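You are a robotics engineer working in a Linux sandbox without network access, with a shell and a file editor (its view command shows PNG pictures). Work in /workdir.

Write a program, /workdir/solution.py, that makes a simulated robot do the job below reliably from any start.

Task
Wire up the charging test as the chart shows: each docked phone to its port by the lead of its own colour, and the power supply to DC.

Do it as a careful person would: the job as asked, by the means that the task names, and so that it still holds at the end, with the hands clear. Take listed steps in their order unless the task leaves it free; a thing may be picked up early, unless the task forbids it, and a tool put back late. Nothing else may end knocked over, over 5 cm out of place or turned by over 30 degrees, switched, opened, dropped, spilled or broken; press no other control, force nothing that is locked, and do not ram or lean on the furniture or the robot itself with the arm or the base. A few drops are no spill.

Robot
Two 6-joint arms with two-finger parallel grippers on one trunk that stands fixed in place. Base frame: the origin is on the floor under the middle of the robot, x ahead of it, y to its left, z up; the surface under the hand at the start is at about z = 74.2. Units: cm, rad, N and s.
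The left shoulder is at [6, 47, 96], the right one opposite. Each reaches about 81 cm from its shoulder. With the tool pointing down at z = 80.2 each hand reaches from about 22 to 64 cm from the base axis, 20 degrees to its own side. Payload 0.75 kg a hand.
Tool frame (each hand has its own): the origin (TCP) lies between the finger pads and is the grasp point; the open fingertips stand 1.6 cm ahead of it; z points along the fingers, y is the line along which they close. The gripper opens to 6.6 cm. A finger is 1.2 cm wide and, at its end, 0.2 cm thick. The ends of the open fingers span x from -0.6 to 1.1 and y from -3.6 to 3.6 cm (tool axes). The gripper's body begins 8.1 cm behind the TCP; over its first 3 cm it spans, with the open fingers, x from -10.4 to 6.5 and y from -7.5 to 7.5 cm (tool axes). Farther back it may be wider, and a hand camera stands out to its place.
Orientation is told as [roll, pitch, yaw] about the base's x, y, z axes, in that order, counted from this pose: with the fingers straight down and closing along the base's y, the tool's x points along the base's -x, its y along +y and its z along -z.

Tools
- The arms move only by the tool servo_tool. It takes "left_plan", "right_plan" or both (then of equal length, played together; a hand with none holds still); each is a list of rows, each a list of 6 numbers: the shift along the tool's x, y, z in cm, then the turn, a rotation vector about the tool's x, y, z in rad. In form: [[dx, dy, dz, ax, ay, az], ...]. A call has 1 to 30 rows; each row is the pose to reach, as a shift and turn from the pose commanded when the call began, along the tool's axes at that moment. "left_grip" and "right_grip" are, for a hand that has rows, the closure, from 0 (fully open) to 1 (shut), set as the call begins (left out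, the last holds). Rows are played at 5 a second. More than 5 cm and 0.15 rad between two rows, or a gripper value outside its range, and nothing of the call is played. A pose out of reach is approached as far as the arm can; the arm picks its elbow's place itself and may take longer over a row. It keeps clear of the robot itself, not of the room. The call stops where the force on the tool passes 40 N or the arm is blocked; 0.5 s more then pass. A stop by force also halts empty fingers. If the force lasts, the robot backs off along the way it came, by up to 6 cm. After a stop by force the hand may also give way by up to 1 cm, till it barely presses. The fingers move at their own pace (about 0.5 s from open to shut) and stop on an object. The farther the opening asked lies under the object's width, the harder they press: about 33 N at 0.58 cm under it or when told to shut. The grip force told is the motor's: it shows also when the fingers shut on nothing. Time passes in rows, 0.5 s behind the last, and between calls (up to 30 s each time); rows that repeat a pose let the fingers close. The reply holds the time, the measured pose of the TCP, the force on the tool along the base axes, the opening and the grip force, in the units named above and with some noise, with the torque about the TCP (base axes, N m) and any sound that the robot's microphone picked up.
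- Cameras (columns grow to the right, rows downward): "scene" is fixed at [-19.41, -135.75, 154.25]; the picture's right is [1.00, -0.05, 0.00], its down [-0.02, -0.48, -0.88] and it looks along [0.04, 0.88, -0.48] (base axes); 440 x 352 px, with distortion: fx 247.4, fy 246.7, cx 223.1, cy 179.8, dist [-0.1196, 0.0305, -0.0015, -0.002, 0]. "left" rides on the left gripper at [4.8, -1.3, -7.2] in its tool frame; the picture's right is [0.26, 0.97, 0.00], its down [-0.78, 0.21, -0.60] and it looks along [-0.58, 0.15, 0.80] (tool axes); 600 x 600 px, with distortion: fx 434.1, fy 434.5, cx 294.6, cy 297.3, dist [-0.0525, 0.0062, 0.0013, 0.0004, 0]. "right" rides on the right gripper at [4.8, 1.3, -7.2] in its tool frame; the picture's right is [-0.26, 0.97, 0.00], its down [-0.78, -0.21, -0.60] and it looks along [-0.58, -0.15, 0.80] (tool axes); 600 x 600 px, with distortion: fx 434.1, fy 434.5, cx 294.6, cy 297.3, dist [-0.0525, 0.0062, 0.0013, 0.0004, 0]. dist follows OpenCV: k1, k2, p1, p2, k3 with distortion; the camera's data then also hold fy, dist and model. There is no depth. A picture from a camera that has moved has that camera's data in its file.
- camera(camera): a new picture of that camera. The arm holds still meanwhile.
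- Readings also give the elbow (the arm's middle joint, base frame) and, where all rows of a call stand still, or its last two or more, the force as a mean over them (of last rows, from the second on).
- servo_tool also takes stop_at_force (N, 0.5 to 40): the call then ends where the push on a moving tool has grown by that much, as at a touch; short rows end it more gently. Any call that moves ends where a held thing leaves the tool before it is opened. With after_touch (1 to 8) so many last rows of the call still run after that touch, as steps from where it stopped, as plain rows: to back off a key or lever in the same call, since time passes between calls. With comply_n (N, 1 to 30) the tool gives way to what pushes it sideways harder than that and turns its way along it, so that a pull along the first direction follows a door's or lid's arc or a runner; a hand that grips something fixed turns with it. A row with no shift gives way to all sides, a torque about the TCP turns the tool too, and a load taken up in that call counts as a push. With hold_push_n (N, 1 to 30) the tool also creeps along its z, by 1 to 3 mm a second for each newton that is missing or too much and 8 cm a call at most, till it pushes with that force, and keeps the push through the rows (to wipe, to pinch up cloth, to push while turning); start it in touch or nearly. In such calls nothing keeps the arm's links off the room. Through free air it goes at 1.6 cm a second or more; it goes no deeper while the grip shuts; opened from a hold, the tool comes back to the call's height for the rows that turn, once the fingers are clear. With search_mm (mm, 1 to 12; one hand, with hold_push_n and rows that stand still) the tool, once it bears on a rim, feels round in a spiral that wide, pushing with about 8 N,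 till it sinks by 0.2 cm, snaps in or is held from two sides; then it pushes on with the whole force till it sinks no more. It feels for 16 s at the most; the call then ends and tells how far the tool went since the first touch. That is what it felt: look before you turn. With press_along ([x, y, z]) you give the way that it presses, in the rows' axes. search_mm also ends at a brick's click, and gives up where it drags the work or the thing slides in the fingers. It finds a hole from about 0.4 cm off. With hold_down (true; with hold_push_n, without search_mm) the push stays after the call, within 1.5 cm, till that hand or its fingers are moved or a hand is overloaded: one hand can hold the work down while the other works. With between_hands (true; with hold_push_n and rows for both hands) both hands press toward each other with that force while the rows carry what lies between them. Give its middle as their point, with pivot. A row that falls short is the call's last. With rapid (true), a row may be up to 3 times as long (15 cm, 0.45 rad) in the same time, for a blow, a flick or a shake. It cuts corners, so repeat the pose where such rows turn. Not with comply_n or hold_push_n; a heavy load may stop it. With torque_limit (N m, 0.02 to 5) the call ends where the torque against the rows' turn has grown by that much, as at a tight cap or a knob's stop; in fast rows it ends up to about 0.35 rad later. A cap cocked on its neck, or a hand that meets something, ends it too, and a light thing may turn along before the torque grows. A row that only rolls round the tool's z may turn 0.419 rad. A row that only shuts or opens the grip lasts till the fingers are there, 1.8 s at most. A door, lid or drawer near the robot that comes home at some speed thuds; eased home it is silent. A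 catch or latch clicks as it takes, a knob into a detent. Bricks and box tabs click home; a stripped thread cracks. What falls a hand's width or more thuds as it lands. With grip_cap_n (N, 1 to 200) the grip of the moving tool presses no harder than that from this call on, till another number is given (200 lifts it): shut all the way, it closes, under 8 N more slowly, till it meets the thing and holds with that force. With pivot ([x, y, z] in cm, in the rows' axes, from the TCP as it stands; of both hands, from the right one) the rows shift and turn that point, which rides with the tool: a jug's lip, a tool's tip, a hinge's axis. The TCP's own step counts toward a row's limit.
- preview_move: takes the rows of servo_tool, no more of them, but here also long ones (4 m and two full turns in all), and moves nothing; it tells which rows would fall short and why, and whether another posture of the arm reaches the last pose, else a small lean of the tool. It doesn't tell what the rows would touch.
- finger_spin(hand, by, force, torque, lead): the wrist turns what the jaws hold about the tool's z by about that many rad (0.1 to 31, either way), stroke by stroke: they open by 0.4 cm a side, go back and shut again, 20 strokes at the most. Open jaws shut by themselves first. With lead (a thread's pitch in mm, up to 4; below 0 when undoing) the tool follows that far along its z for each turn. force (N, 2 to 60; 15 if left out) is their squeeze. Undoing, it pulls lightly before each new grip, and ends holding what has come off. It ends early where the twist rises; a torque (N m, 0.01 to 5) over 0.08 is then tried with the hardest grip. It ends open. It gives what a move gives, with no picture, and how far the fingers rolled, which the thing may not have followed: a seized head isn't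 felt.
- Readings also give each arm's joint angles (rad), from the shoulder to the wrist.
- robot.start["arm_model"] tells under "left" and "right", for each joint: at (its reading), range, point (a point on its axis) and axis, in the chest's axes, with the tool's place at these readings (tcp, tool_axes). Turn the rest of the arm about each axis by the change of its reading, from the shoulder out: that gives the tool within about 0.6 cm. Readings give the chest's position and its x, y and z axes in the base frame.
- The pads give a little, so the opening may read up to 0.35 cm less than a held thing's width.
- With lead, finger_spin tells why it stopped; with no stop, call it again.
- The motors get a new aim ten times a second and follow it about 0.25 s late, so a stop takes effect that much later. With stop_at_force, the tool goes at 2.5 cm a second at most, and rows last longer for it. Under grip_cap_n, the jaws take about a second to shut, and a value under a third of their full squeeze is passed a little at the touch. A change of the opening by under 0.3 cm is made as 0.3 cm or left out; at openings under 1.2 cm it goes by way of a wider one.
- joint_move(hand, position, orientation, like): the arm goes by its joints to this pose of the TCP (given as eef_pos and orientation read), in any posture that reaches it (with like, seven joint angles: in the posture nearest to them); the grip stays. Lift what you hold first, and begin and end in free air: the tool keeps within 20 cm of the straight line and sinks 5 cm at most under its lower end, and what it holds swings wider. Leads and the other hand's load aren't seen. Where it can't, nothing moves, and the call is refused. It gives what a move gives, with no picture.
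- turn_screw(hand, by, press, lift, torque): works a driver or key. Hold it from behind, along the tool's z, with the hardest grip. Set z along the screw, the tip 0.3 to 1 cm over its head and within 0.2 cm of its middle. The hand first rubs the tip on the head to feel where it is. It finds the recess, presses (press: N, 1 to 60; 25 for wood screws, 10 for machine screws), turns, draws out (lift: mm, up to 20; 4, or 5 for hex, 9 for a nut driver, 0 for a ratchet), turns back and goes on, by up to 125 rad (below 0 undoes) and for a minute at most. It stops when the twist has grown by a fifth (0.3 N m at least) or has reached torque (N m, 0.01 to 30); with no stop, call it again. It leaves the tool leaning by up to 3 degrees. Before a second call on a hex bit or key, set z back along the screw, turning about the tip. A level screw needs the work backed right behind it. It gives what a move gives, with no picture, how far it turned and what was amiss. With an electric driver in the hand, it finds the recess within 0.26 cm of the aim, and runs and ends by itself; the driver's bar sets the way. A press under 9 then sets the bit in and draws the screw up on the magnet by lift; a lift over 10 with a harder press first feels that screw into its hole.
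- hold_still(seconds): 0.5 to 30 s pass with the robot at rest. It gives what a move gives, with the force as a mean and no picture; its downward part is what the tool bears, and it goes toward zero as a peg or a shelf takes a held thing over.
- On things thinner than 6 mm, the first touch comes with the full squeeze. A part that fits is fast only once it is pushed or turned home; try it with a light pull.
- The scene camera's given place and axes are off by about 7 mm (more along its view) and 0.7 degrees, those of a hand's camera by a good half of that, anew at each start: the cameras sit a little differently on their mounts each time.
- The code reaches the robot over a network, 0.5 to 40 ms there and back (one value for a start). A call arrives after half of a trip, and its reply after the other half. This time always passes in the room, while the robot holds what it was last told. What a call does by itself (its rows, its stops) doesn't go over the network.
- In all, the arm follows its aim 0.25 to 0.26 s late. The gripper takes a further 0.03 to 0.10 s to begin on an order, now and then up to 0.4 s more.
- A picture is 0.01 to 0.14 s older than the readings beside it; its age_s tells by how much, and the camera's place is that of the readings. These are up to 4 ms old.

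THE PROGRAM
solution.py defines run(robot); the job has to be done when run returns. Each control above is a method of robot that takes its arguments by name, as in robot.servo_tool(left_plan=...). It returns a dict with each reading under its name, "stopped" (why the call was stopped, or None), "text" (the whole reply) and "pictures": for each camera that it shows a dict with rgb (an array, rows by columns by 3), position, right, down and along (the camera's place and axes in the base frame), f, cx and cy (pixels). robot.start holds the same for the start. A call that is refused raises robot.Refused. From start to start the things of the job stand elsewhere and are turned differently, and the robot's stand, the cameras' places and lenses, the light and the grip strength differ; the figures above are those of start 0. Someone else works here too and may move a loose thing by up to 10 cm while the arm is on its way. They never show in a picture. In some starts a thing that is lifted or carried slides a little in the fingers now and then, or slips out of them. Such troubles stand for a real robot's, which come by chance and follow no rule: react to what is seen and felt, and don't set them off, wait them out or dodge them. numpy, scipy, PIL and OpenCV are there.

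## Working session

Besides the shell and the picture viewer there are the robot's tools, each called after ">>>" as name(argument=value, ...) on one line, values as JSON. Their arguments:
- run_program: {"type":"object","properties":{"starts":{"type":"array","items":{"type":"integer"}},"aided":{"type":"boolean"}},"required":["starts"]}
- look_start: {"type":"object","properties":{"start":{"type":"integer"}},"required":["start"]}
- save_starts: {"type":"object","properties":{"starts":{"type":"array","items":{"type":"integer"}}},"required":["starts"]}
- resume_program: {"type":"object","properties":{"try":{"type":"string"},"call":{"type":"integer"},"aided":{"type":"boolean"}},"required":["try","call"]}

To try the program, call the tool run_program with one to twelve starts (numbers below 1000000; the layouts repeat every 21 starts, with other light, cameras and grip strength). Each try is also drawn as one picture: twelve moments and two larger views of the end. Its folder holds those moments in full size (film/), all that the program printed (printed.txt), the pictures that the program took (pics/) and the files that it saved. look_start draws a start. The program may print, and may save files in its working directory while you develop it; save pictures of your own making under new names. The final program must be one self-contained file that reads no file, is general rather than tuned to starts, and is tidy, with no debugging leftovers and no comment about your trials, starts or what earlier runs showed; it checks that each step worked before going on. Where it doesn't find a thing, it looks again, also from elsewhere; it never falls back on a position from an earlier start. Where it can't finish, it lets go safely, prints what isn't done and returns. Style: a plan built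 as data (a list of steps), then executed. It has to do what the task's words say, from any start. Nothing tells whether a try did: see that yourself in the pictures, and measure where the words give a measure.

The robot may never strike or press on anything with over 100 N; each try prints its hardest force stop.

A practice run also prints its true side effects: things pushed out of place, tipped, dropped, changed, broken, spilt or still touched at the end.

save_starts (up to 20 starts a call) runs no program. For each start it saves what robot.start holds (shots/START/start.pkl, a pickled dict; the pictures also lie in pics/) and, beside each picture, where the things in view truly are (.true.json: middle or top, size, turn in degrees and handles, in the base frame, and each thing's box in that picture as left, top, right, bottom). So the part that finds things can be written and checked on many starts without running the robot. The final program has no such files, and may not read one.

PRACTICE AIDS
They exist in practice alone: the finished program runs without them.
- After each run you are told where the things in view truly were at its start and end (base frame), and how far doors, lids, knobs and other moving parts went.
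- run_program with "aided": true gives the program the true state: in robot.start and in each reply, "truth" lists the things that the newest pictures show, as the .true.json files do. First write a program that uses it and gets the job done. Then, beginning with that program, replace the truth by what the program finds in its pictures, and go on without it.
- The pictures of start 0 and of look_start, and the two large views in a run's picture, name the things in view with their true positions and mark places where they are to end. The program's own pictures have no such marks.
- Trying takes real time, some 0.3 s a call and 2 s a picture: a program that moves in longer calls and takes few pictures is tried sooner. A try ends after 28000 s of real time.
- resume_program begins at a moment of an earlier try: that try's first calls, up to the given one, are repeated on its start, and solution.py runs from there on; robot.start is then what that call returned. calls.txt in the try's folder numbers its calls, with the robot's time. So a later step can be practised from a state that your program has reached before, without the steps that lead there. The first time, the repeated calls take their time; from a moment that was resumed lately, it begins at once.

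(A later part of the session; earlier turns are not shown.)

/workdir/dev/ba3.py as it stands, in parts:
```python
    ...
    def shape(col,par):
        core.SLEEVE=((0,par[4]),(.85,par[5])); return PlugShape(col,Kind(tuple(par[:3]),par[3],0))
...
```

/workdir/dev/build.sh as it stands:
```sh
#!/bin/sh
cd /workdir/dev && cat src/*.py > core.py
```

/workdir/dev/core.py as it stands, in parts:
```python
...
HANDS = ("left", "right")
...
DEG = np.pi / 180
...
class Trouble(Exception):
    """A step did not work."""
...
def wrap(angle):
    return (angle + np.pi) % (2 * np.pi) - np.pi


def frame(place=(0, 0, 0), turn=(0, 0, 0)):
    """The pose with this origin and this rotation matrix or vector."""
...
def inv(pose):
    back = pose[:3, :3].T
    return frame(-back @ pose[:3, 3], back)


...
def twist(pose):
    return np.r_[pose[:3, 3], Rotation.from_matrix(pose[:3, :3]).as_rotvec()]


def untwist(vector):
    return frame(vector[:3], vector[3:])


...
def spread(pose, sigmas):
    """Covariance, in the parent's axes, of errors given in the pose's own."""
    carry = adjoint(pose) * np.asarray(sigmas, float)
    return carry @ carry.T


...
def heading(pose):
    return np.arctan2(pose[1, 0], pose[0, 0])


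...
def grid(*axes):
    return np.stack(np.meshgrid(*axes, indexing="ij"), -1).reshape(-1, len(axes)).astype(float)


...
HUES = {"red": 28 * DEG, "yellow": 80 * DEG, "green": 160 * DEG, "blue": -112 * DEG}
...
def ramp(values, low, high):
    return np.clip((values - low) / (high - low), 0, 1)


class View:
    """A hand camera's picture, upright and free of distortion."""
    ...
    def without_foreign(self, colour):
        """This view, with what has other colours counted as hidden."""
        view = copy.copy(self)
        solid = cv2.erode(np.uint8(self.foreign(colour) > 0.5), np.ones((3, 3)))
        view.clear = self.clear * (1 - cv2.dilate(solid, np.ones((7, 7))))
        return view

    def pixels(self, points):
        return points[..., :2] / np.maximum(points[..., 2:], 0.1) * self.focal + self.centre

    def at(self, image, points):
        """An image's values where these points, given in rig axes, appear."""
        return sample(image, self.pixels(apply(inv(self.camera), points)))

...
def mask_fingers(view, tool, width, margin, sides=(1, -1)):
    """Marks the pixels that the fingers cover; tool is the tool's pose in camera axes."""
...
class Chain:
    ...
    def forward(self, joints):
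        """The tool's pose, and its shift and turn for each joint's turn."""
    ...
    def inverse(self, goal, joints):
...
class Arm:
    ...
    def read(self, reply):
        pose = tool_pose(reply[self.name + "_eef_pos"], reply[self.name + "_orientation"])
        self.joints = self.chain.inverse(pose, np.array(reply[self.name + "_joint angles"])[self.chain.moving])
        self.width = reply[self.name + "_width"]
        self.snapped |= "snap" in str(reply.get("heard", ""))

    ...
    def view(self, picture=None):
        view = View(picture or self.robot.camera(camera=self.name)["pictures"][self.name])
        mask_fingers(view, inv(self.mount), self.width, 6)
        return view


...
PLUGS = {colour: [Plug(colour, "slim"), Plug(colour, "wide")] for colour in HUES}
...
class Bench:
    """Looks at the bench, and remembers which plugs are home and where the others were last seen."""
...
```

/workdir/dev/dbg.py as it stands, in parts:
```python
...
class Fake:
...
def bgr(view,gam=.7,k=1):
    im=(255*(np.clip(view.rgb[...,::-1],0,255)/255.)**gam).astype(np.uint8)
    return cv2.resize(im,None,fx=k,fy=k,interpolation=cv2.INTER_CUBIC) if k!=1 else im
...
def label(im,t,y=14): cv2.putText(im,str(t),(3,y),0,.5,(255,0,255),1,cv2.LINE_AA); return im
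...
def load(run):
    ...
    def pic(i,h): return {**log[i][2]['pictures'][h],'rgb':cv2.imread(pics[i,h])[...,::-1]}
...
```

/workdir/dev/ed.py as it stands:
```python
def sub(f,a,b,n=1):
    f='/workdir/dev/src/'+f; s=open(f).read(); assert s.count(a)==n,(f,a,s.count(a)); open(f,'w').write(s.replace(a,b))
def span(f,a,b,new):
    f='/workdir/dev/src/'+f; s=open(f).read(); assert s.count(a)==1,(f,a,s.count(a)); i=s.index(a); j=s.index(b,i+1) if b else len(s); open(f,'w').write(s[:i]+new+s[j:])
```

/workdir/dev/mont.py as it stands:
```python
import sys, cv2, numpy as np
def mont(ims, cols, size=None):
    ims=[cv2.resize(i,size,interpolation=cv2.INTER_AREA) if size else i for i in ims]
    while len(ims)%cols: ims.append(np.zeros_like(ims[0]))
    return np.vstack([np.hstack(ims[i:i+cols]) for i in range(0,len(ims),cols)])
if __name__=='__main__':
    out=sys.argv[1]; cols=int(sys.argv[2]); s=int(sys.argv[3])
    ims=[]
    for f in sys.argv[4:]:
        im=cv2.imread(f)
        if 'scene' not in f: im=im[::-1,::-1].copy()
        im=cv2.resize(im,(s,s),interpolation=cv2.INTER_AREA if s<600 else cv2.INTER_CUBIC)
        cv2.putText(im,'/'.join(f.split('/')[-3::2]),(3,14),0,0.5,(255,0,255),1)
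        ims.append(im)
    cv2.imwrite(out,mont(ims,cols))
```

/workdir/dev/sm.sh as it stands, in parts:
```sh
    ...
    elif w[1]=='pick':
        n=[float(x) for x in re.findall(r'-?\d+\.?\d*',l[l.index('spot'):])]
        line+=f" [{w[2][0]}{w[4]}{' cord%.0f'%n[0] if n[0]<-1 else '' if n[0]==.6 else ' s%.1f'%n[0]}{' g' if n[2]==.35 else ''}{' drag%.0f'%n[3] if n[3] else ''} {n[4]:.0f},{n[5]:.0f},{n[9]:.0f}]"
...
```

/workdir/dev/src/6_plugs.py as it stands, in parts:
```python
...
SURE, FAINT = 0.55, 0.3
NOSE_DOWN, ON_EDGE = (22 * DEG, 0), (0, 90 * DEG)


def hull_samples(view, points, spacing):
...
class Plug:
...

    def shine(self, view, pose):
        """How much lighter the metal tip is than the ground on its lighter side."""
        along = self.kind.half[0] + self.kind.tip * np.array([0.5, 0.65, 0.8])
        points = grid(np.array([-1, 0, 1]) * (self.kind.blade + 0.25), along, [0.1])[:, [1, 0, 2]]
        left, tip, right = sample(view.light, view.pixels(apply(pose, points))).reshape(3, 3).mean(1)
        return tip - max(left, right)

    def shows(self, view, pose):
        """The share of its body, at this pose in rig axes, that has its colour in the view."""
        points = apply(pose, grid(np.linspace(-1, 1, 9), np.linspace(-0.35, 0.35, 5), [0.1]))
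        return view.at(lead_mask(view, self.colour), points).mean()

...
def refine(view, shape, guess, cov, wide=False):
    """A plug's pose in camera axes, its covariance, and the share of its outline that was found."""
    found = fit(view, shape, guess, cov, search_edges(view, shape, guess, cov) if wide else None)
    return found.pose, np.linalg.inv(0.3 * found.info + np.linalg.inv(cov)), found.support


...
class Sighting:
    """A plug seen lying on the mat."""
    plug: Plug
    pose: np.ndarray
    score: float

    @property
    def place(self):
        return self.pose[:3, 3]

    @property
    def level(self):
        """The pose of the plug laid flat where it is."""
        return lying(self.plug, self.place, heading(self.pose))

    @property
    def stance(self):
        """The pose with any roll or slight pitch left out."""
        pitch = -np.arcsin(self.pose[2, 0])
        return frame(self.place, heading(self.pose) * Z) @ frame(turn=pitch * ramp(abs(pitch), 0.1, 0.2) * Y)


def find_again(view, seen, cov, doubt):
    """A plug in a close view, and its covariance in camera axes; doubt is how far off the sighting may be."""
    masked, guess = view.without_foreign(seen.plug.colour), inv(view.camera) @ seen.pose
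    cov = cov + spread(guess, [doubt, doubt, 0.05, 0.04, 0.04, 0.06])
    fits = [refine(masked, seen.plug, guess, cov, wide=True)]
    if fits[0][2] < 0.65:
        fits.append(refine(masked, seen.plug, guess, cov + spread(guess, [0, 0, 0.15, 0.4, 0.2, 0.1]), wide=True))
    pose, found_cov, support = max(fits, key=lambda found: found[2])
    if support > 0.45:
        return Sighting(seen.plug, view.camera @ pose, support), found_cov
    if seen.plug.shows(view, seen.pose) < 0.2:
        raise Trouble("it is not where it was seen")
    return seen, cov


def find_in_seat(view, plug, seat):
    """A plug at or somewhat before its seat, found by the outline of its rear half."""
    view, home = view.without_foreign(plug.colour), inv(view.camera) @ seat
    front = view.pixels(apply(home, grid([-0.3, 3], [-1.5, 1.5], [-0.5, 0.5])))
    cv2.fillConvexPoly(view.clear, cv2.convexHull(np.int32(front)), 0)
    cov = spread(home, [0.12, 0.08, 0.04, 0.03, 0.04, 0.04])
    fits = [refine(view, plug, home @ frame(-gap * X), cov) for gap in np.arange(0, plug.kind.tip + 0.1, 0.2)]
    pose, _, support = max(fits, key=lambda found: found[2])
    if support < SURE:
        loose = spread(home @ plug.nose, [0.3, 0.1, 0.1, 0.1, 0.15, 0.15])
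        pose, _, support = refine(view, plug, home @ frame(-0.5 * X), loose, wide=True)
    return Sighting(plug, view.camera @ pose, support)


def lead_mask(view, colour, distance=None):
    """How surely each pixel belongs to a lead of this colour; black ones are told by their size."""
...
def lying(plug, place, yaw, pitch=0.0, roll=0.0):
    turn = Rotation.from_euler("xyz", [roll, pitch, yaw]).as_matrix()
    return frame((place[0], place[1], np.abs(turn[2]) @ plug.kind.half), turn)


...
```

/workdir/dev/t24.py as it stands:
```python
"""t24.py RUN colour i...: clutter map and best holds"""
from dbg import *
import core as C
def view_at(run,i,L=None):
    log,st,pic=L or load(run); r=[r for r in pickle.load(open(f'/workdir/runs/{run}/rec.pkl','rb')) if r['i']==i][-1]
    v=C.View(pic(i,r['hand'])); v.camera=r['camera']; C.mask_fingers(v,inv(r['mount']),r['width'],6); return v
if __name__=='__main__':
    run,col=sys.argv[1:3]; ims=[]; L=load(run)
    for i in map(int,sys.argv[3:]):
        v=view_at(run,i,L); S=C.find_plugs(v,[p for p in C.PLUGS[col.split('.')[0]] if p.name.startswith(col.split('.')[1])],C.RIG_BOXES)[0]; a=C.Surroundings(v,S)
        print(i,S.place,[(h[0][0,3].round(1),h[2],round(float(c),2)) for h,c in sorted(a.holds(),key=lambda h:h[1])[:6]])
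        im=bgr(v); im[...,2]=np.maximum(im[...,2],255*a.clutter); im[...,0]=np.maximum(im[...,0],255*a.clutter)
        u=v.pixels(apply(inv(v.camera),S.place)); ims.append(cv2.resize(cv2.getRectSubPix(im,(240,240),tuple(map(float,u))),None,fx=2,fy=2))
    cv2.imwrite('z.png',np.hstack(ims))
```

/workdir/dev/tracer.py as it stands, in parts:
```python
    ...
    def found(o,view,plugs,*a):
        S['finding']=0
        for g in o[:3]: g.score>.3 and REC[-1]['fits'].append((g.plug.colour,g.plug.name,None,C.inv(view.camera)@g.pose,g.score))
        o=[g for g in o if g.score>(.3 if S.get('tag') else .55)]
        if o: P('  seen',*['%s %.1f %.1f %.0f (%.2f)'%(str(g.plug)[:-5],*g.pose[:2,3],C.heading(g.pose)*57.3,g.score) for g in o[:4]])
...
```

View /workdir/dev/z.png

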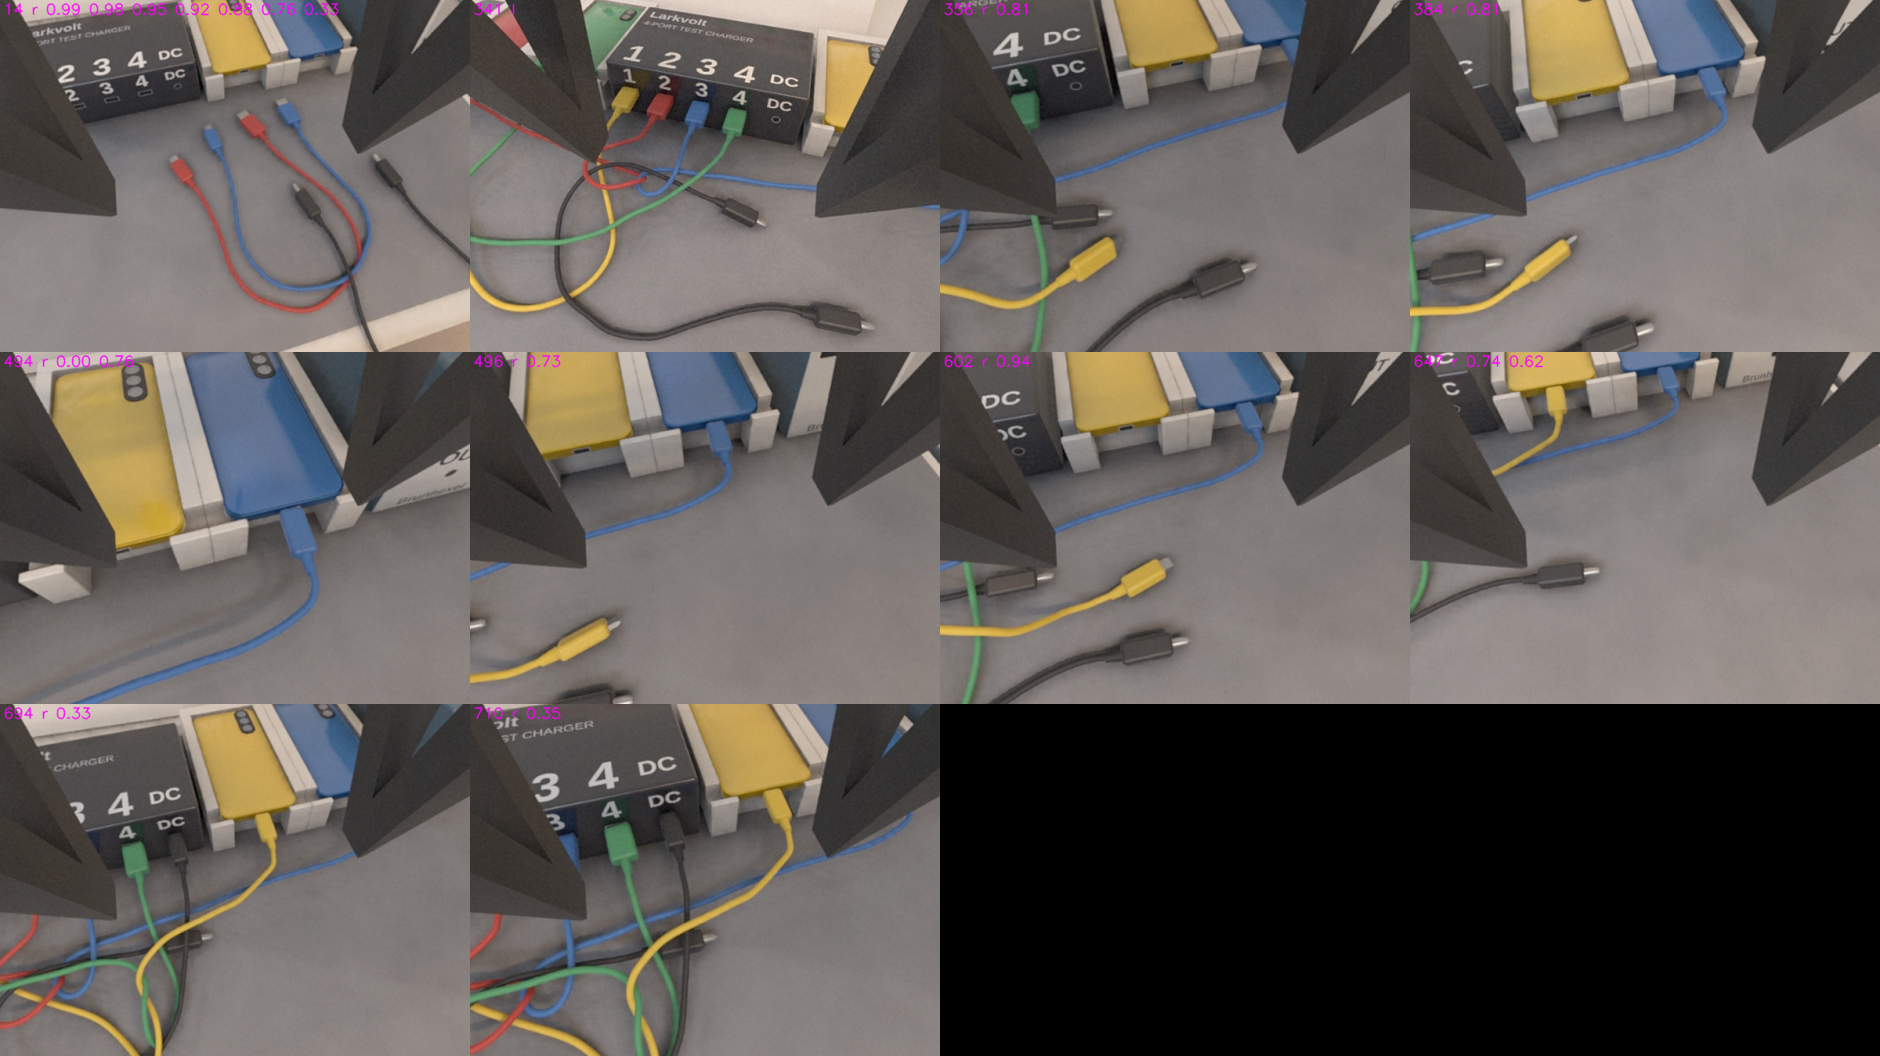

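```bash
cd /workdir/dev && cat > calls.py <<'E'
"""calls.py RUN a b"""
import pickle,sys,glob,numpy as np
log=pickle.load(open(glob.glob('/workdir/runs/'+sys.argv[1])[0]+'/log.pkl','rb'))
for i in range(int(sys.argv[2]),int(sys.argv[3])+1):
    n,k,o=log[i]
    if n=='servo_tool':
        h='left' if 'left_plan' in k else 'right'
        print(i,h[0],len(k[h+'_plan']),np.round(k[h+'_plan'][-1][:3],1).tolist(),o[h+'_eef_pos'],np.round(o[h+'_orientation'],2).tolist(),o[h+'_ft_force'],o[h+'_width'],np.round(o[h+'_joint angles'],2)[[0,1,3,4,5,6]].tolist() if len(sys.argv)>4 else '',o.get('heard') or '',(o.get('stopped') or '')[:20])
E
python3 calls.py 030_start15 333 341 j; awk '$1>=330 && $1<=364' ../runs/030_start15/out.txt | cut -c1-150; python3 calls.py 030_start11 92 98 j;  RAW=1 CROP=50,200,550,600 python3 show.py 030_start15 4 400 330-336 204-208 219
```

```text
333 r 19 [-1.2, 2.1, 8.5] [48.19, -16.69, 80.74] [0.03, -0.61, -1.28] [0.7, 0.7, 1.1] 3.11 [0.82, 0.98, 0.95, -0.53, 1.53, 2.2]  
335 r 3 [1.4, -0.1, 2.3] [47.94, -17.02, 76.51] [-0.01, -0.5, -1.22] [5.0, 4.8, -1.4] 3.11 [0.79, 0.98, 1.06, -0.45, 1.36, 2.17]  
337 r 2 [-0.6, 0.1, -0.7] [47.94, -17.16, 77.36] [0.01, -0.49, -1.23] [5.4, 5.7, -2.0] 3.11 [0.78, 0.95, 1.09, -0.45, 1.34, 2.17]  
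338 r 4 [0.6, -0.0, 1.1] [48.17, -16.92, 77.27] [0.02, -0.48, -1.24] [1.3, 0.8, 0.4] 3.11 [0.78, 0.95, 1.09, -0.45, 1.32, 2.17]  
339 r 4 [0.0, 0.0, 0.0] [48.17, -16.92, 77.27] [0.02, -0.48, -1.24] [-2.4, -2.1, 1.1] 0.0 [0.78, 0.95, 1.09, -0.45, 1.32, 2.17]  
340 r 4 [0.0, 0.0, 0.0] [48.17, -16.92, 77.27] [0.02, -0.48, -1.24] [-2.8, -1.9, 0.4] 0.8 [0.78, 0.95, 1.09, -0.45, 1.32, 2.17]  
341 r 8 [-1.8, 0.1, -8.1] [47.15, -15.39, 83.84] [-0.0, -0.49, -1.23] [0.5, -0.5, -2.5] 0.8 [0.82, 0.88, 1.0, -0.43, 1.51, 2.12]  
 332   seen green wide -9.2 -19.7 -81 (0.93)
 332   pick right tilt 36 spot [0.6 0. ] gap 0.7 drag 0.0 [ -9.16 -19.71   0.55  -0.53   1.6  -81.44]
 334    fit green wide plug wide 0.68 moved [ 0.02  0.02 -0.18 -0.12  8.43  2.54] 
 336    fit green wide plug wide 0.63 moved [ 0.   -0.03 -0.03  0.15  0.02 -0.16] norig
 336    fit green wide plug wide 0.63 moved [ 0.01 -0.03 -0.03  0.15 -0.02 -0.15] norig
 341 !! green wide plug into port 4: the fingers did not close on it
 343   seen green wide -9.2 -19.7 -81 (0.92)
 343   pick right tilt 36 spot [0.6 0. ] gap 0.7 drag 0.0 [ -9.15 -19.73   0.53  -0.53   1.64 -81.46]
 345    fit green wide plug wide 0.65 moved [ 0.08 -0.01 -0.21 -0.36  7.37  2.23] 
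 345    fit green wide plug wide 0.67 moved [-0.08  0.03 -0.13 -0.24  8.98  2.17] 
 347    fit green wide plug wide 0.64 moved [ 0.02 -0.02 -0.03  0.24 -0.7   0.12] norig
 347    fit green wide plug wide 0.64 moved [ 0.02 -0.02 -0.03  0.25 -0.75  0.13] norig
 352 !! green wide plug into port 4: the fingers did not close on it
 354   seen green wide -9.2 -19.7 -81 (0.92)
 354   pick right tilt 36 spot [0.2 0. ] gap 0.7 drag 0.0 [ -9.15 -19.71   0.53  -0.53   1.39 -81.49]
 356    fit green wide plug wide 0.68 moved [ 0.02  0.02 -0.17 -0.02  7.93  2.4 ] 
 358    fit green wide plug wide 0.66 moved [ 0.02 -0.01 -0.   -0.21 -0.15  0.04] norig
 362   gripped 1.57 [ 0.26 -0.31 -0.69 -1.43  2.8  -0.01]
 363    fit green wide plug  0.72 moved [ 0.02 -0.02  0.01 -1.59 -1.06  0.1 ] 
92 l 3 [1.0, -0.0, 2.8] [35.0, 34.34, 77.75] [-0.03, -0.33, 0.07] [-0.1, 0.8, 1.5] 2.66 [0.51, 0.24, 2.46, -0.8, 0.21, 1.34]  
94 l 2 [0.5, 0.2, 0.4] [34.52, 34.5, 77.01] [-0.02, -0.31, 0.06] [-1.2, 0.3, 1.9] 2.66 [0.51, 0.26, 2.46, -0.78, 0.21, 1.31]  
95 l 4 [0.4, -0.0, 1.2] [34.51, 34.53, 76.03] [-0.01, -0.31, 0.05] [-13.6, 4.7, 21.8] 2.55 [0.51, 0.3, 2.46, -0.96, 0.19, 1.49]  
96 l 4 [0.0, 0.0, 0.0] [34.5, 34.07, 76.02] [-0.02, -0.31, 0.06] [-1.5, 0.1, 4.8] 1.19 [0.52, 0.3, 2.46, -0.97, 0.18, 1.52]  stopped in row 1 (le
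97 l 5 [-1.7, 0.0, -4.7] [34.34, 34.5, 80.42] [-0.01, -0.31, 0.06] [0.8, 0.2, -2.8] 1.19 [0.52, 0.13, 2.45, -0.5, 0.33, 1.03]  
[332, 334, 336, 204, 206, 208, 219]
```

View /workdir/dev/z.png

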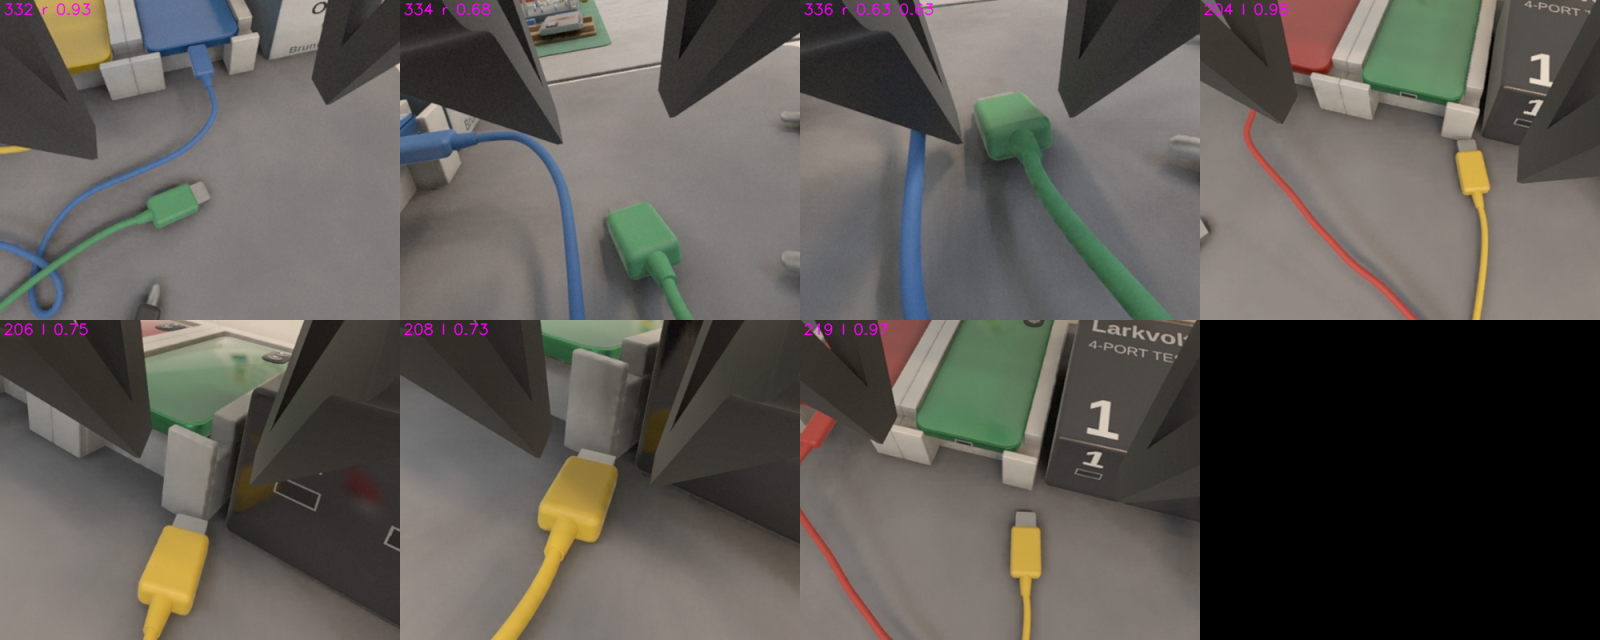

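```bash
cd /workdir/dev && cat > t25.py <<'E'
from dbg import *
import core as C
rows=[];desc=[];tows=[]
for d in sorted(glob.glob('/workdir/runs/029*')+glob.glob('/workdir/runs/030*')+glob.glob('/workdir/runs/02[123]*')):
    log=pickle.load(open(d+'/log.pkl','rb'))
    st={**log[0][2],'pictures':{h:{**log[0][2]['pictures'][h],'rgb':np.full((600,600,3),90,np.uint8)} for h in HANDS}}
    b=C.Bench(Fake(st)); aim={a.name:a.chain.forward(a.joints)[0] for a in b.arms}
    for i,(name,k,o) in enumerate(log):
        if name!='servo_tool': continue
        for a in b.arms:
            if a.name+'_plan' in k:
                before=a.joints; A=aim[a.name]@untwist(np.array(k[a.name+'_plan'][-1])); a.read(o)
                q=before if o['stopped'] else a.joints
                P=a.chain.forward(q)[0]; e=twist(inv(P)@A); qa=a.chain.inverse(A,q)
                if np.linalg.norm(e[:3])>6.8 or o['stopped']: rows.append((np.linalg.norm(e[:3]),d[-11:],i,np.linalg.norm(e[3:]).round(3),qa-q,(o['stopped'] or '')[30:55]))
                aim[a.name]=a.chain.forward(a.joints)[0] if o['stopped'] else A
                if k.get(a.name+'_grip')==1 and d>'/workdir/runs/029':
                    p=log[i-1][2]; pp=log[i-2][2]
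                    desc.append((p[a.name+'_ft_force'][2],o[a.name+'_ft_force'][2],pp[a.name+'_eef_pos'][2]-p[a.name+'_eef_pos'][2]))
for r in sorted(rows,key=lambda r:-r[0])[:24]: print('%.2f'%r[0],*r[1:])
D=np.array(desc); print(len(D)); print(np.percentile(D,[0,5,25,50,75,90,95,99,100],axis=0).T)
E
python3 t25.py; python3 calls.py 030_start15 210 216;  python3 calls.py 029_start7 375 379; python3 calls.py 030_start14 192 200
```

```text
64.33 /023_start6 1059 0.363 [ 2.28  1.7  -1.81 -0.09  0.06  2.55] 
61.39 /023_start6 1061 0.367 [ 2.68  1.34 -1.16 -0.07  0.36  2.95] 
56.08 /023_start6 857 0.368 [ 1.8   1.13 -0.99 -0.13  0.36  2.02] 
55.48 /023_start6 525 0.353 [ 1.43  1.57 -1.69 -0.15  0.06  1.66] 
55.25 /029_start6 22 1.139 [-1.06 -1.56  1.77  1.17  0.15 -1.23] the force on the tool pas
55.07 /023_start6 985 0.341 [ 1.97  1.37 -1.17 -0.13  0.36  2.2 ] 
54.95 /023_start6 1041 0.386 [ 2.49  0.05  0.25 -0.07  0.51  2.8 ] 
54.47 /023_start6 951 0.348 [ 1.84  1.3  -1.11 -0.14  0.36  2.06] 
53.50 /023_start6 1057 0.374 [ 2.53  0.59 -0.32 -0.07  0.47  2.82] 
53.34 /023_start6 887 0.338 [ 1.78  1.3  -1.13 -0.15  0.36  1.97] 
53.33 /023_start6 1043 0.379 [ 2.24 -0.44  0.78 -0.08  0.53  2.56] 
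53.31 /023_start6 859 0.378 [ 1.91  0.21 -0.01 -0.07  0.47  2.15] 
52.76 /023_start6 1015 0.315 [ 1.85  1.44 -1.25 -0.14  0.31  2.06] 
52.56 /023_start6 527 0.362 [ 1.63  1.22 -1.04 -0.15  0.36  1.86] 
52.02 /023_start6 1081 0.35 [ 1.18  2.03 -1.96 -0.74 -0.15  1.58] 
51.37 /023_start6 917 0.344 [ 1.64  1.33 -1.13 -0.18  0.36  1.84] 
51.27 /023_start6 1087 0.346 [ 1.24  1.75 -1.77 -0.58 -0.1   1.61] 
51.01 /023_start6 1079 0.349 [ 1.26  1.71 -1.72 -0.59 -0.08  1.64] 
50.87 /023_start6 1053 0.373 [ 1.74  0.84 -0.63 -0.15  0.35  2.03] 
50.78 /023_start6 1073 0.362 [ 2.22 -0.57  0.78 -0.08  0.41  2.52] 
50.67 /023_start6 1127 0.356 [ 1.63 -0.79  1.04 -0.11  0.44  1.87] 
50.63 /023_start6 1063 0.355 [ 1.63 -0.77  1.04 -0.11  0.45  1.89] 
50.54 /023_start6 1011 0.324 [ 2.03  0.42 -0.3  -0.08  0.31  2.27] 
50.45 /023_start6 1075 0.348 [ 1.62 -0.77  1.04 -0.11  0.45  1.87] 
213
[[-1.1   0.9   1.9   3.7   6.1   8.6  10.48 14.49 21.8 ]
 [-0.3   0.96  2.8   4.8   6.8   9.3  10.32 14.27 17.  ]
 [ 0.01  0.39  1.02  1.12  1.2   1.27  1.3   1.41  1.47]]
210 l 4 [0.6, -0.0, 1.0] [49.07, 12.91, 76.2] [-0.0, -0.53, 0.56] [-0.5, 0.1, 1.4] 3.11   
211 l 4 [0.0, 0.0, 0.0] [49.06, 12.92, 76.16] [-0.0, -0.53, 0.55] [-2.9, 1.9, 3.6] 1.6   
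212 l 2 [1.1, 0.0, -0.8] [48.85, 12.9, 76.17] [-0.0, -0.54, 0.56] [3.8, -1.4, 3.1] 1.6   
213 l 2 [1.1, 0.0, -0.8] [48.39, 12.89, 76.16] [-0.01, -0.54, 0.58] [7.8, -2.7, 5.1] 1.6   
214 l 2 [1.1, 0.0, -0.8] [47.37, 12.55, 76.18] [-0.0, -0.54, 0.59] [6.5, -1.8, 4.4] 1.6   
215 l 3 [-2.1, 0.2, 1.0] [47.37, 12.53, 76.18] [-0.0, -0.54, 0.59] [-0.6, -0.7, 3.4] 1.6   
216 l 4 [0.0, 0.0, 0.0] [47.32, 12.52, 76.15] [-0.0, -0.54, 0.59] [-0.3, -0.8, 0.7] 2.39   
375 r 4 [0.1, -0.0, 1.2] [42.15, -4.1, 76.26] [0.02, -0.11, -0.33] [-4.5, -5.3, 8.9] 1.33   
376 r 4 [0.0, 0.0, 0.0] [42.19, -3.93, 76.28] [0.02, -0.11, -0.33] [-3.1, -3.3, 7.5] 0.2   
377 r 9 [7.2, -0.4, -1.1] [38.49, -3.92, 76.1] [0.01, -0.13, -0.39] [9.3, -1.4, 6.4] 0.2   
378 r 4 [-4.1, -0.4, -0.2] [38.46, -3.88, 76.15] [0.01, -0.12, -0.39] [-1.8, -3.6, 1.0] 0.2   
379 r 4 [0.0, 0.0, 0.0] [38.51, -3.87, 76.18] [0.01, -0.13, -0.39] [0.9, 1.3, 1.1] 0.97   
193 l 2 [0.4, 0.2, 0.2] [40.95, 12.04, 77.27] [-0.01, -0.53, 0.02] [0.9, -0.2, 1.2] 2.7   
194 l 4 [0.6, 0.0, 1.0] [40.91, 12.11, 76.17] [-0.0, -0.53, 0.02] [-2.8, 4.1, 9.4] 2.66   
195 l 4 [0.0, 0.0, 0.0] [40.89, 12.01, 76.17] [-0.01, -0.53, 0.02] [-2.2, 2.3, 6.9] 1.19   
196 l 2 [1.3, -0.0, -0.8] [40.54, 12.19, 76.19] [-0.01, -0.54, 0.03] [6.4, -3.7, 5.4] 1.19   
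197 l 2 [1.3, -0.0, -0.8] [39.18, 12.48, 76.17] [-0.01, -0.53, 0.04] [7.3, -2.3, 3.9] 1.19   
198 l 2 [1.3, -0.0, -0.8] [37.71, 12.63, 76.19] [-0.01, -0.53, 0.04] [6.4, -2.1, 4.0] 1.19   
199 l 5 [-2.5, -0.0, -4.4] [36.33, 12.43, 80.04] [0.01, -0.52, 0.02] [2.3, -3.5, -2.6] 1.19   
200 l 9 [0.7, -13.4, 2.7] [37.07, -0.95, 78.22] [0.01, -0.52, -0.73] [-1.2, 3.5, 1.7] 1.19   
```

```bash
cd /workdir/dev && sed -i "s/if np.linalg.norm(e\[:3\])>6.8 or o\['stopped'\]:/if 6.8<np.linalg.norm(e[:3])<12 and '023_start6' not in d:/" t25.py && python3 t25.py | head -16; grep -h "blocked" ../runs/*/out.txt | wc -l; grep -h "push " ../runs/0[23]*/out.txt | awk '{n=split($NF,a,":"); print $3, int(a[1])}' | sort | uniq -c
```

```text
7.94 /021_start2 367 0.114 [-0.12 -0.   -0.03 -0.04  0.01 -0.  ] 
7.93 030_start13 50 0.104 [-0.12 -0.   -0.02 -0.05 -0.02 -0.  ] 
7.92 /023_start2 682 0.105 [-0.11 -0.02  0.02 -0.04 -0.02  0.01] 
7.90 030_start13 49 0.11 [-0.13 -0.   -0.01 -0.04 -0.01  0.  ] 
7.89 030_start13 388 0.116 [-0.13 -0.   -0.02 -0.05 -0.02  0.01]  the arm was blocked; the
7.89 /021_start2 526 0.115 [-0.12 -0.   -0.02 -0.04  0.01  0.01] 
7.86 /021_start2 410 0.102 [-0.12 -0.   -0.03 -0.04 -0.   -0.  ] 
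7.85 /021_start2 366 0.118 [-0.12 -0.   -0.02 -0.04  0.01  0.01] 
7.83 /023_start2 683 0.102 [-0.11 -0.02  0.01 -0.05 -0.02  0.01] 
7.83 /021_start2 500 0.107 [-0.12 -0.   -0.02 -0.05  0.01  0.  ] 
7.82 /023_start2 684 0.104 [-0.11 -0.03  0.02 -0.04 -0.02  0.01] 
7.82 030_start15 290 0.111 [-0.12 -0.01  0.   -0.05 -0.02  0.01] 
7.80 030_start13 51 0.1 [-0.12 -0.01 -0.02 -0.05 -0.03 -0.  ] 
7.77 /029_start7 416 0.102 [-0.12 -0.01 -0.02 -0.04 -0.02 -0.  ] 
7.77 /029_start7 414 0.104 [-0.12 -0.01 -0.02 -0.05 -0.02  0.  ] 
7.77 030_start11 371 0.114 [-0.11  0.01 -0.04 -0.04  0.01 -0.  ] 
3
      2 False 23
      7 False 27
      3 False 4
     15 True 12
    140 True 15
     34 True 17
     17 True 19
     11 True 21
      2 True 23
      1 True 25
```

```bash
cd /workdir/dev && cat > t26.py <<'E'
from t24 import *
G=grid(np.arange(3,-32,-.2),np.arange(46,-46,-.2),[.2]).reshape(175,460,3); ims=[]
for d in sorted(glob.glob('/workdir/runs/029*')+glob.glob('/workdir/runs/030*'),key=lambda d:int(d.split('start')[1])):
    run=d.split('/')[-1]; L=load(run); log,st,pic=L; R=[r for r in pickle.load(open(d+'/rec.pkl','rb')) if r['i']<=18 and r['camera'][2,3]>22 and r['ok']]
    best=np.zeros(G.shape[:2]); im=np.zeros(G.shape,np.uint8)
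    for r in R:
        v=C.View(pic(r['i'],r['hand'])); v.camera=r['camera']; C.mask_fingers(v,inv(r['mount']),r['width'],6)
        w=(v.at(v.clear,G)>.9)/np.linalg.norm(G-v.camera[:3,3],axis=2)*(1 if r['i'] else .5); m=w>best; best[m]=w[m]; im[m]=v.at(bgr(v),G)[m]
    ims.append(label(im,run[9:]))
cv2.imwrite('z.png',mont(ims,4))
E
python3 t26.py
```

```text
(no output)
```

View /workdir/dev/z.png

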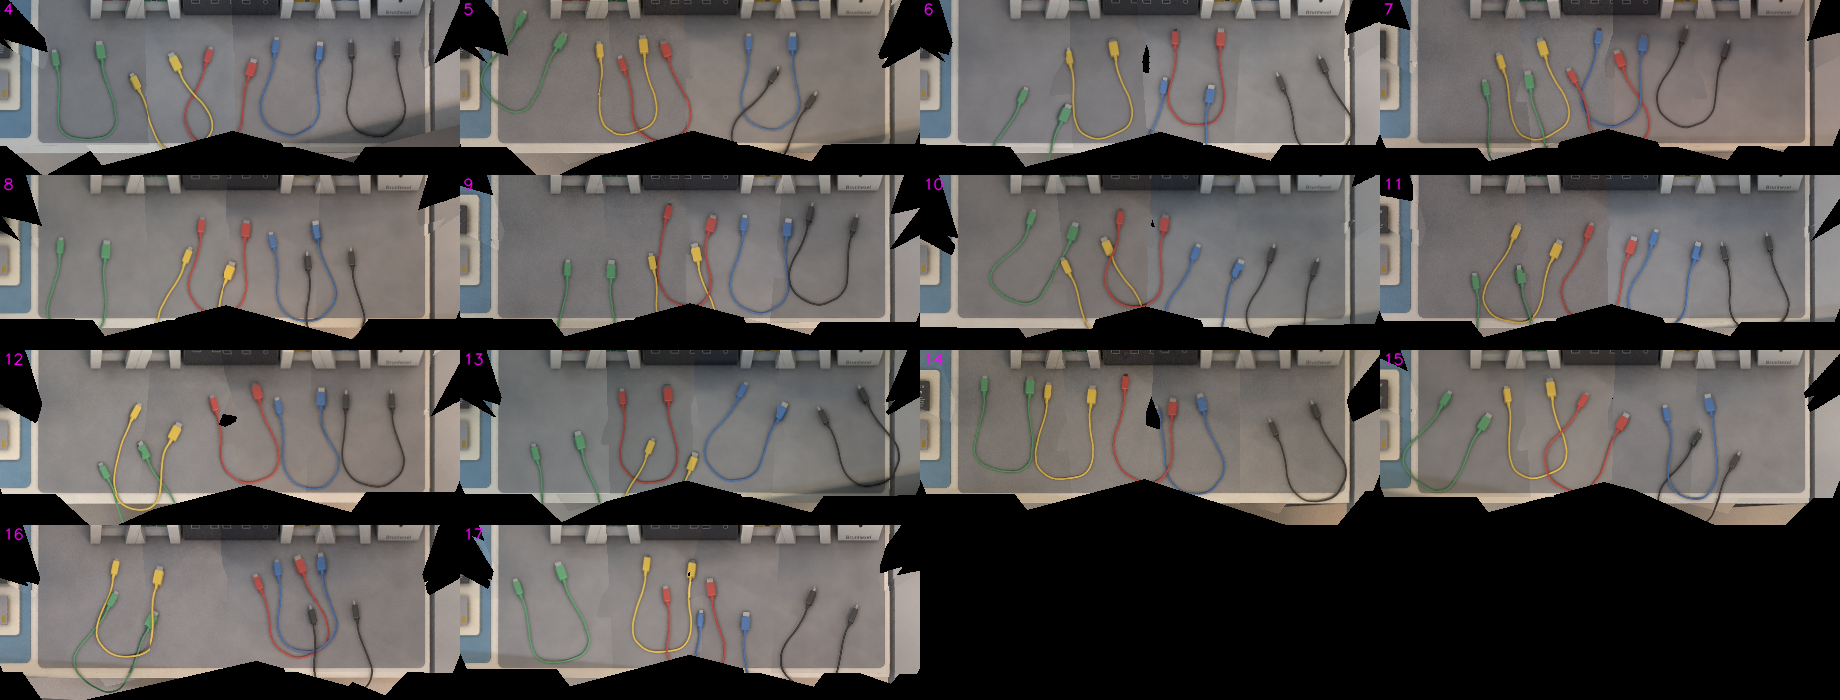

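```bash
cd /workdir/dev && awk '$1>=536 && $1<=612' ../runs/030_start16/out.txt | grep "pick\|gripped\|!!" | sed 's/  */ /g' | cut -c1-130; python3 calls.py 030_start16 591 600; RAW=1 CROP=100,250,500,600 python3 show.py 030_start16 5 360 358-360 592-606
```

```text
 538 pick right tilt 30 spot [0.6 0. ] gap 0.7 drag 0.0 [ -9.89 -12.74 0.87 83.5 3.9 -71.45]
 547 !! yellow slim plug into the yellow phone: the fingers did not close on it
 549 pick right tilt 30 spot [0.2 0. ] gap 0.7 drag 0.0 [ -9.97 -12.78 1.12 77.69 -1.77 -73.13]
 557 gripped 0.67 [-0.09 0. 0.14 37.08 4.95 -0.19]
 563 pick right tilt 30 spot [0.6 0. ] gap 0.7 drag 0.0 [ -9.97 -12.73 1.02 80.37 3.39 -71.19]
 571 gripped 0.67 [ 0.12 -0.17 0.01 38.29 4.09 0.06]
 577 pick right tilt 30 spot [0.6 0. ] gap 0.7 drag 0.0 [-10.1 -12.45 0.97 80.81 3.46 -72.13]
 585 gripped 0.7 [ -0.37 0.22 0.45 133.42 5.61 0.42]
 591 pick right tilt 30 spot [0.6 0. ] gap 0.7 drag 0.0 [-10.23 -13.59 1.22 77.41 2.25 -70.44]
 600 !! yellow slim plug into the yellow phone: the fingers did not close on it
 602 pick right tilt 30 spot [0.2 0. ] gap 0.7 drag 0.0 [ -9.86 -13.47 0.47 -0.48 0.87 -74.5 ]
 610 gripped 1.18 [ 0.08 -0.06 0.12 -18.32 2.22 0.46]
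592 r 15 [-1.2, 6.9, 7.8] [41.37, -12.2, 81.25] [-0.03, -0.54, -1.09] [-3.0, -4.7, 1.8] 2.69   
594 r 3 [1.6, 0.3, 2.2] [41.5, -12.0, 78.65] [-0.03, -0.54, -1.1] [-3.3, -4.0, 1.5] 2.69   
596 r 2 [0.4, 0.1, 0.3] [41.58, -11.76, 78.09] [-0.02, -0.54, -1.12] [-3.0, -3.9, 0.8] 2.69   
597 r 4 [0.6, 0.0, 1.0] [41.48, -11.68, 77.0] [-0.02, -0.54, -1.12] [-2.1, -3.5, 1.8] 2.69   
598 r 4 [0.0, 0.0, 0.0] [41.39, -11.43, 77.1] [-0.01, -0.54, -1.12] [-1.4, -2.6, 1.4] 0.0   
599 r 4 [0.0, 0.0, 0.0] [41.47, -11.37, 77.04] [-0.0, -0.53, -1.12] [-0.3, 0.8, 0.5] 0.8   
600 r 7 [-2.4, 0.0, -8.4] [40.51, -10.04, 83.78] [-0.03, -0.55, -1.11] [0.8, 0.9, -2.6] 0.8   
[358, 360, 593, 595, 602, 604, 606]
```

View /workdir/dev/z.png

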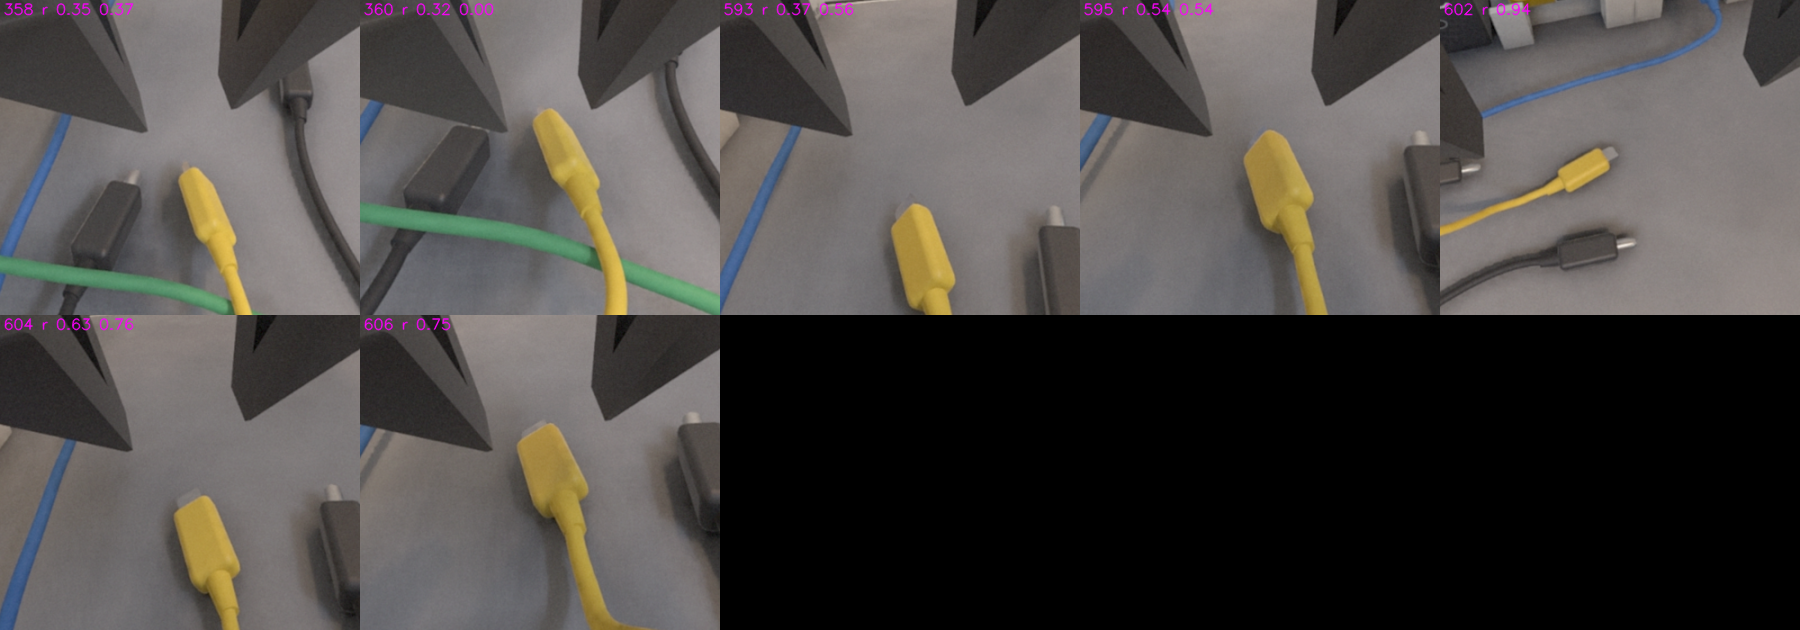

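```bash
cd /workdir/dev && python3 - <<'E'
from ed import *
span('6_plugs.py','''    @property
    def stance(self):''','def find_in_seat','''    @property
    def pitch(self):
        return -np.arcsin(self.pose[2, 0])

    @property
    def roll(self):
        """How far it is rolled from lying on either broad face."""
        return wrap(2 * np.arctan2(self.pose[2, 1], self.pose[2, 2])) / 2

    @property
    def stance(self):
        """The pose with any roll or slight pitch left out."""
        return frame(self.place, heading(self.pose) * Z) @ frame(turn=self.pitch * ramp(abs(self.pitch), 0.1, 0.2) * Y)


def find_again(view, seen, cov=None):
    """A plug in a close view, and its covariance in camera axes, given that of an earlier close view if any.

    A twisted lead may hold its plug at any roll.
    """
    plug, to_camera = seen.plug, inv(view.camera)
    masked, mask = view.without_foreign(plug.colour), lead_mask(view, plug.colour)
    upright, doubt = to_camera @ seen.stance, 0.4 if cov is None else 0.08
    usual = spread(upright, [doubt, doubt, 0.05, 0.04, 0.04, 0.06]) + (0 if cov is None else cov)
    fits = [refine(masked, plug, to_camera @ seen.pose, usual, wide=True)]
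    if fits[0][2] < 0.68:
        loose, poses = usual + spread(upright, [0, 0, 0.15, 0.25, 0.2, 0.1]), [seen.pose]
        if cov is None and plug.colour in HUES:
            poses += [lying(plug, seen.place, heading(seen.pose), seen.pitch, roll) for roll in ROLLS]
        fits += [refine(masked, plug, to_camera @ pose, loose, wide=True) for pose in poses]
    pose, found_cov, support = max(fits, key=lambda found: found[2] + plug.covers(view, found[0], mask))
    if support > 0.45:
        return Sighting(plug, view.camera @ pose, support), found_cov
    if plug.shows(view, seen.pose) < 0.2:
        raise Trouble("it is not where it was seen")
    return seen, usual


''')
sub('6_plugs.py','''    def shine(self''','''    def covers(self, view, pose, mask):
        """How well its silhouette at this pose in camera axes matches a mask."""
        template = self.template(view, pose)
        return (template * cv2.getRectSubPix(np.float32(mask), template.shape, view.pixels(pose[:3, 3]))).sum()

    def shine(self''')
sub('6_plugs.py','''(22 * DEG, 0), (0, 90 * DEG)
''','''(22 * DEG, 0), (0, 90 * DEG)
ROLLS = np.arange(-60, 91, 30) * DEG
''')
E
sh build.sh; cat > t27.py <<'E'
"""roll estimation on first close views"""
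from t24 import *
import re
for d in sys.argv[1:]:
  for d in sorted(glob.glob('/workdir/runs/'+d)):
    run=d.split('/')[-1]; L=load(run); R=pickle.load(open(d+'/rec.pkl','rb'))
    for l in open(d+'/out.txt'):
        w=l.split()
        if w[1]=='==': plug=[p for p in C.PLUGS[w[3]] if p.name==w[4]][0]
        if w[1]!='pick': continue
        n=[float(x) for x in re.findall(r'-?\d+\.?\d*',l[l.index('spot'):])]
        if n[0]<-1: continue
        S=C.Sighting(plug,frame(n[4:7],Rotation.from_euler('xyz',n[7:10],True).as_matrix()),1)
        I=[r['i'] for r in R if r['i']>int(w[0])][:2]; out=[]; cov=None; t=time.time()
        try:
            for i in I:
                S,cov=C.find_again(view_at(run,i,L),S,cov); out+=[S.roll/DEG,S.pitch/DEG,S.place[2],S.score]
        except C.Trouble as e: print(run,I,e); continue
        if abs(out[4])>8 or out[7]<.6: print(run[9:],I[0],plug,'roll0 %.0f'%n[7],np.array(out),'%.1fs'%(time.time()-t))
E
python3 t27.py 030_start16 030_start15 030_start12 029_start7 029_start8
```

```text
16 358 yellow slim plug roll0 1 [60.68 16.68  0.98  0.76 60.51 17.19  0.98  0.75] 0.4s
16 372 yellow slim plug roll0 84 [-85.17   9.48   0.75   0.73 -85.74   9.27   0.79   0.74] 0.5s
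16 386 yellow slim plug roll0 85 [ 89.04   4.68   0.79   0.75 -87.11   6.36   0.74   0.74] 0.2s
16 400 yellow slim plug roll0 96 [-77.91   5.4    0.8    0.75 -78.47   4.96   0.76   0.75] 0.2s
16 414 yellow slim plug roll0 103 [-71.66   5.22   1.14   0.73 -70.92   4.53   0.95   0.74] 0.2s
16 428 yellow slim plug roll0 103 [-69.85   9.27   1.23   0.72 -68.29   8.65   1.06   0.73] 0.2s
16 442 yellow slim plug roll0 107 [-69.47   8.87   1.51   0.7  -63.84   7.37   1.01   0.74] 0.2s
16 456 yellow slim plug roll0 83 [-56.31   5.94   0.92   0.76 -56.7    5.67   0.92   0.75] 0.4s
16 470 yellow slim plug roll0 105 [-58.68   6.08   0.91   0.76 -58.76   6.09   0.89   0.76] 0.4s
16 498 yellow slim plug roll0 81 [-54.3    5.93   1.01   0.76 -53.25   5.31   0.92   0.75] 0.4s
16 512 yellow slim plug roll0 83 [-49.28   4.92   0.93   0.76 -49.19   4.44   0.85   0.75] 0.4s
16 526 yellow slim plug roll0 83 [-48.7    4.98   0.92   0.76 -49.04   4.52   0.88   0.75] 0.4s
16 540 yellow slim plug roll0 84 [-48.7    5.42   0.93   0.76 -49.34   4.85   0.86   0.75] 0.4s
16 551 yellow slim plug roll0 78 [-47.94   5.66   0.98   0.76 -47.62   5.3    0.91   0.75] 0.5s
16 565 yellow slim plug roll0 80 [-45.55   5.13   0.94   0.76 -45.65   4.78   0.88   0.75] 0.5s
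16 579 yellow slim plug roll0 81 [-46.23   6.08   0.95   0.76 -46.44   6.     0.92   0.76] 0.5s
16 593 yellow slim plug roll0 77 [-42.14   2.48   0.89   0.76 -42.63   2.28   0.84   0.76] 0.5s
16 604 yellow slim plug roll0 -0 [-17.92   3.68   0.81   0.76 -18.18   2.46   0.68   0.75] 0.5s
```

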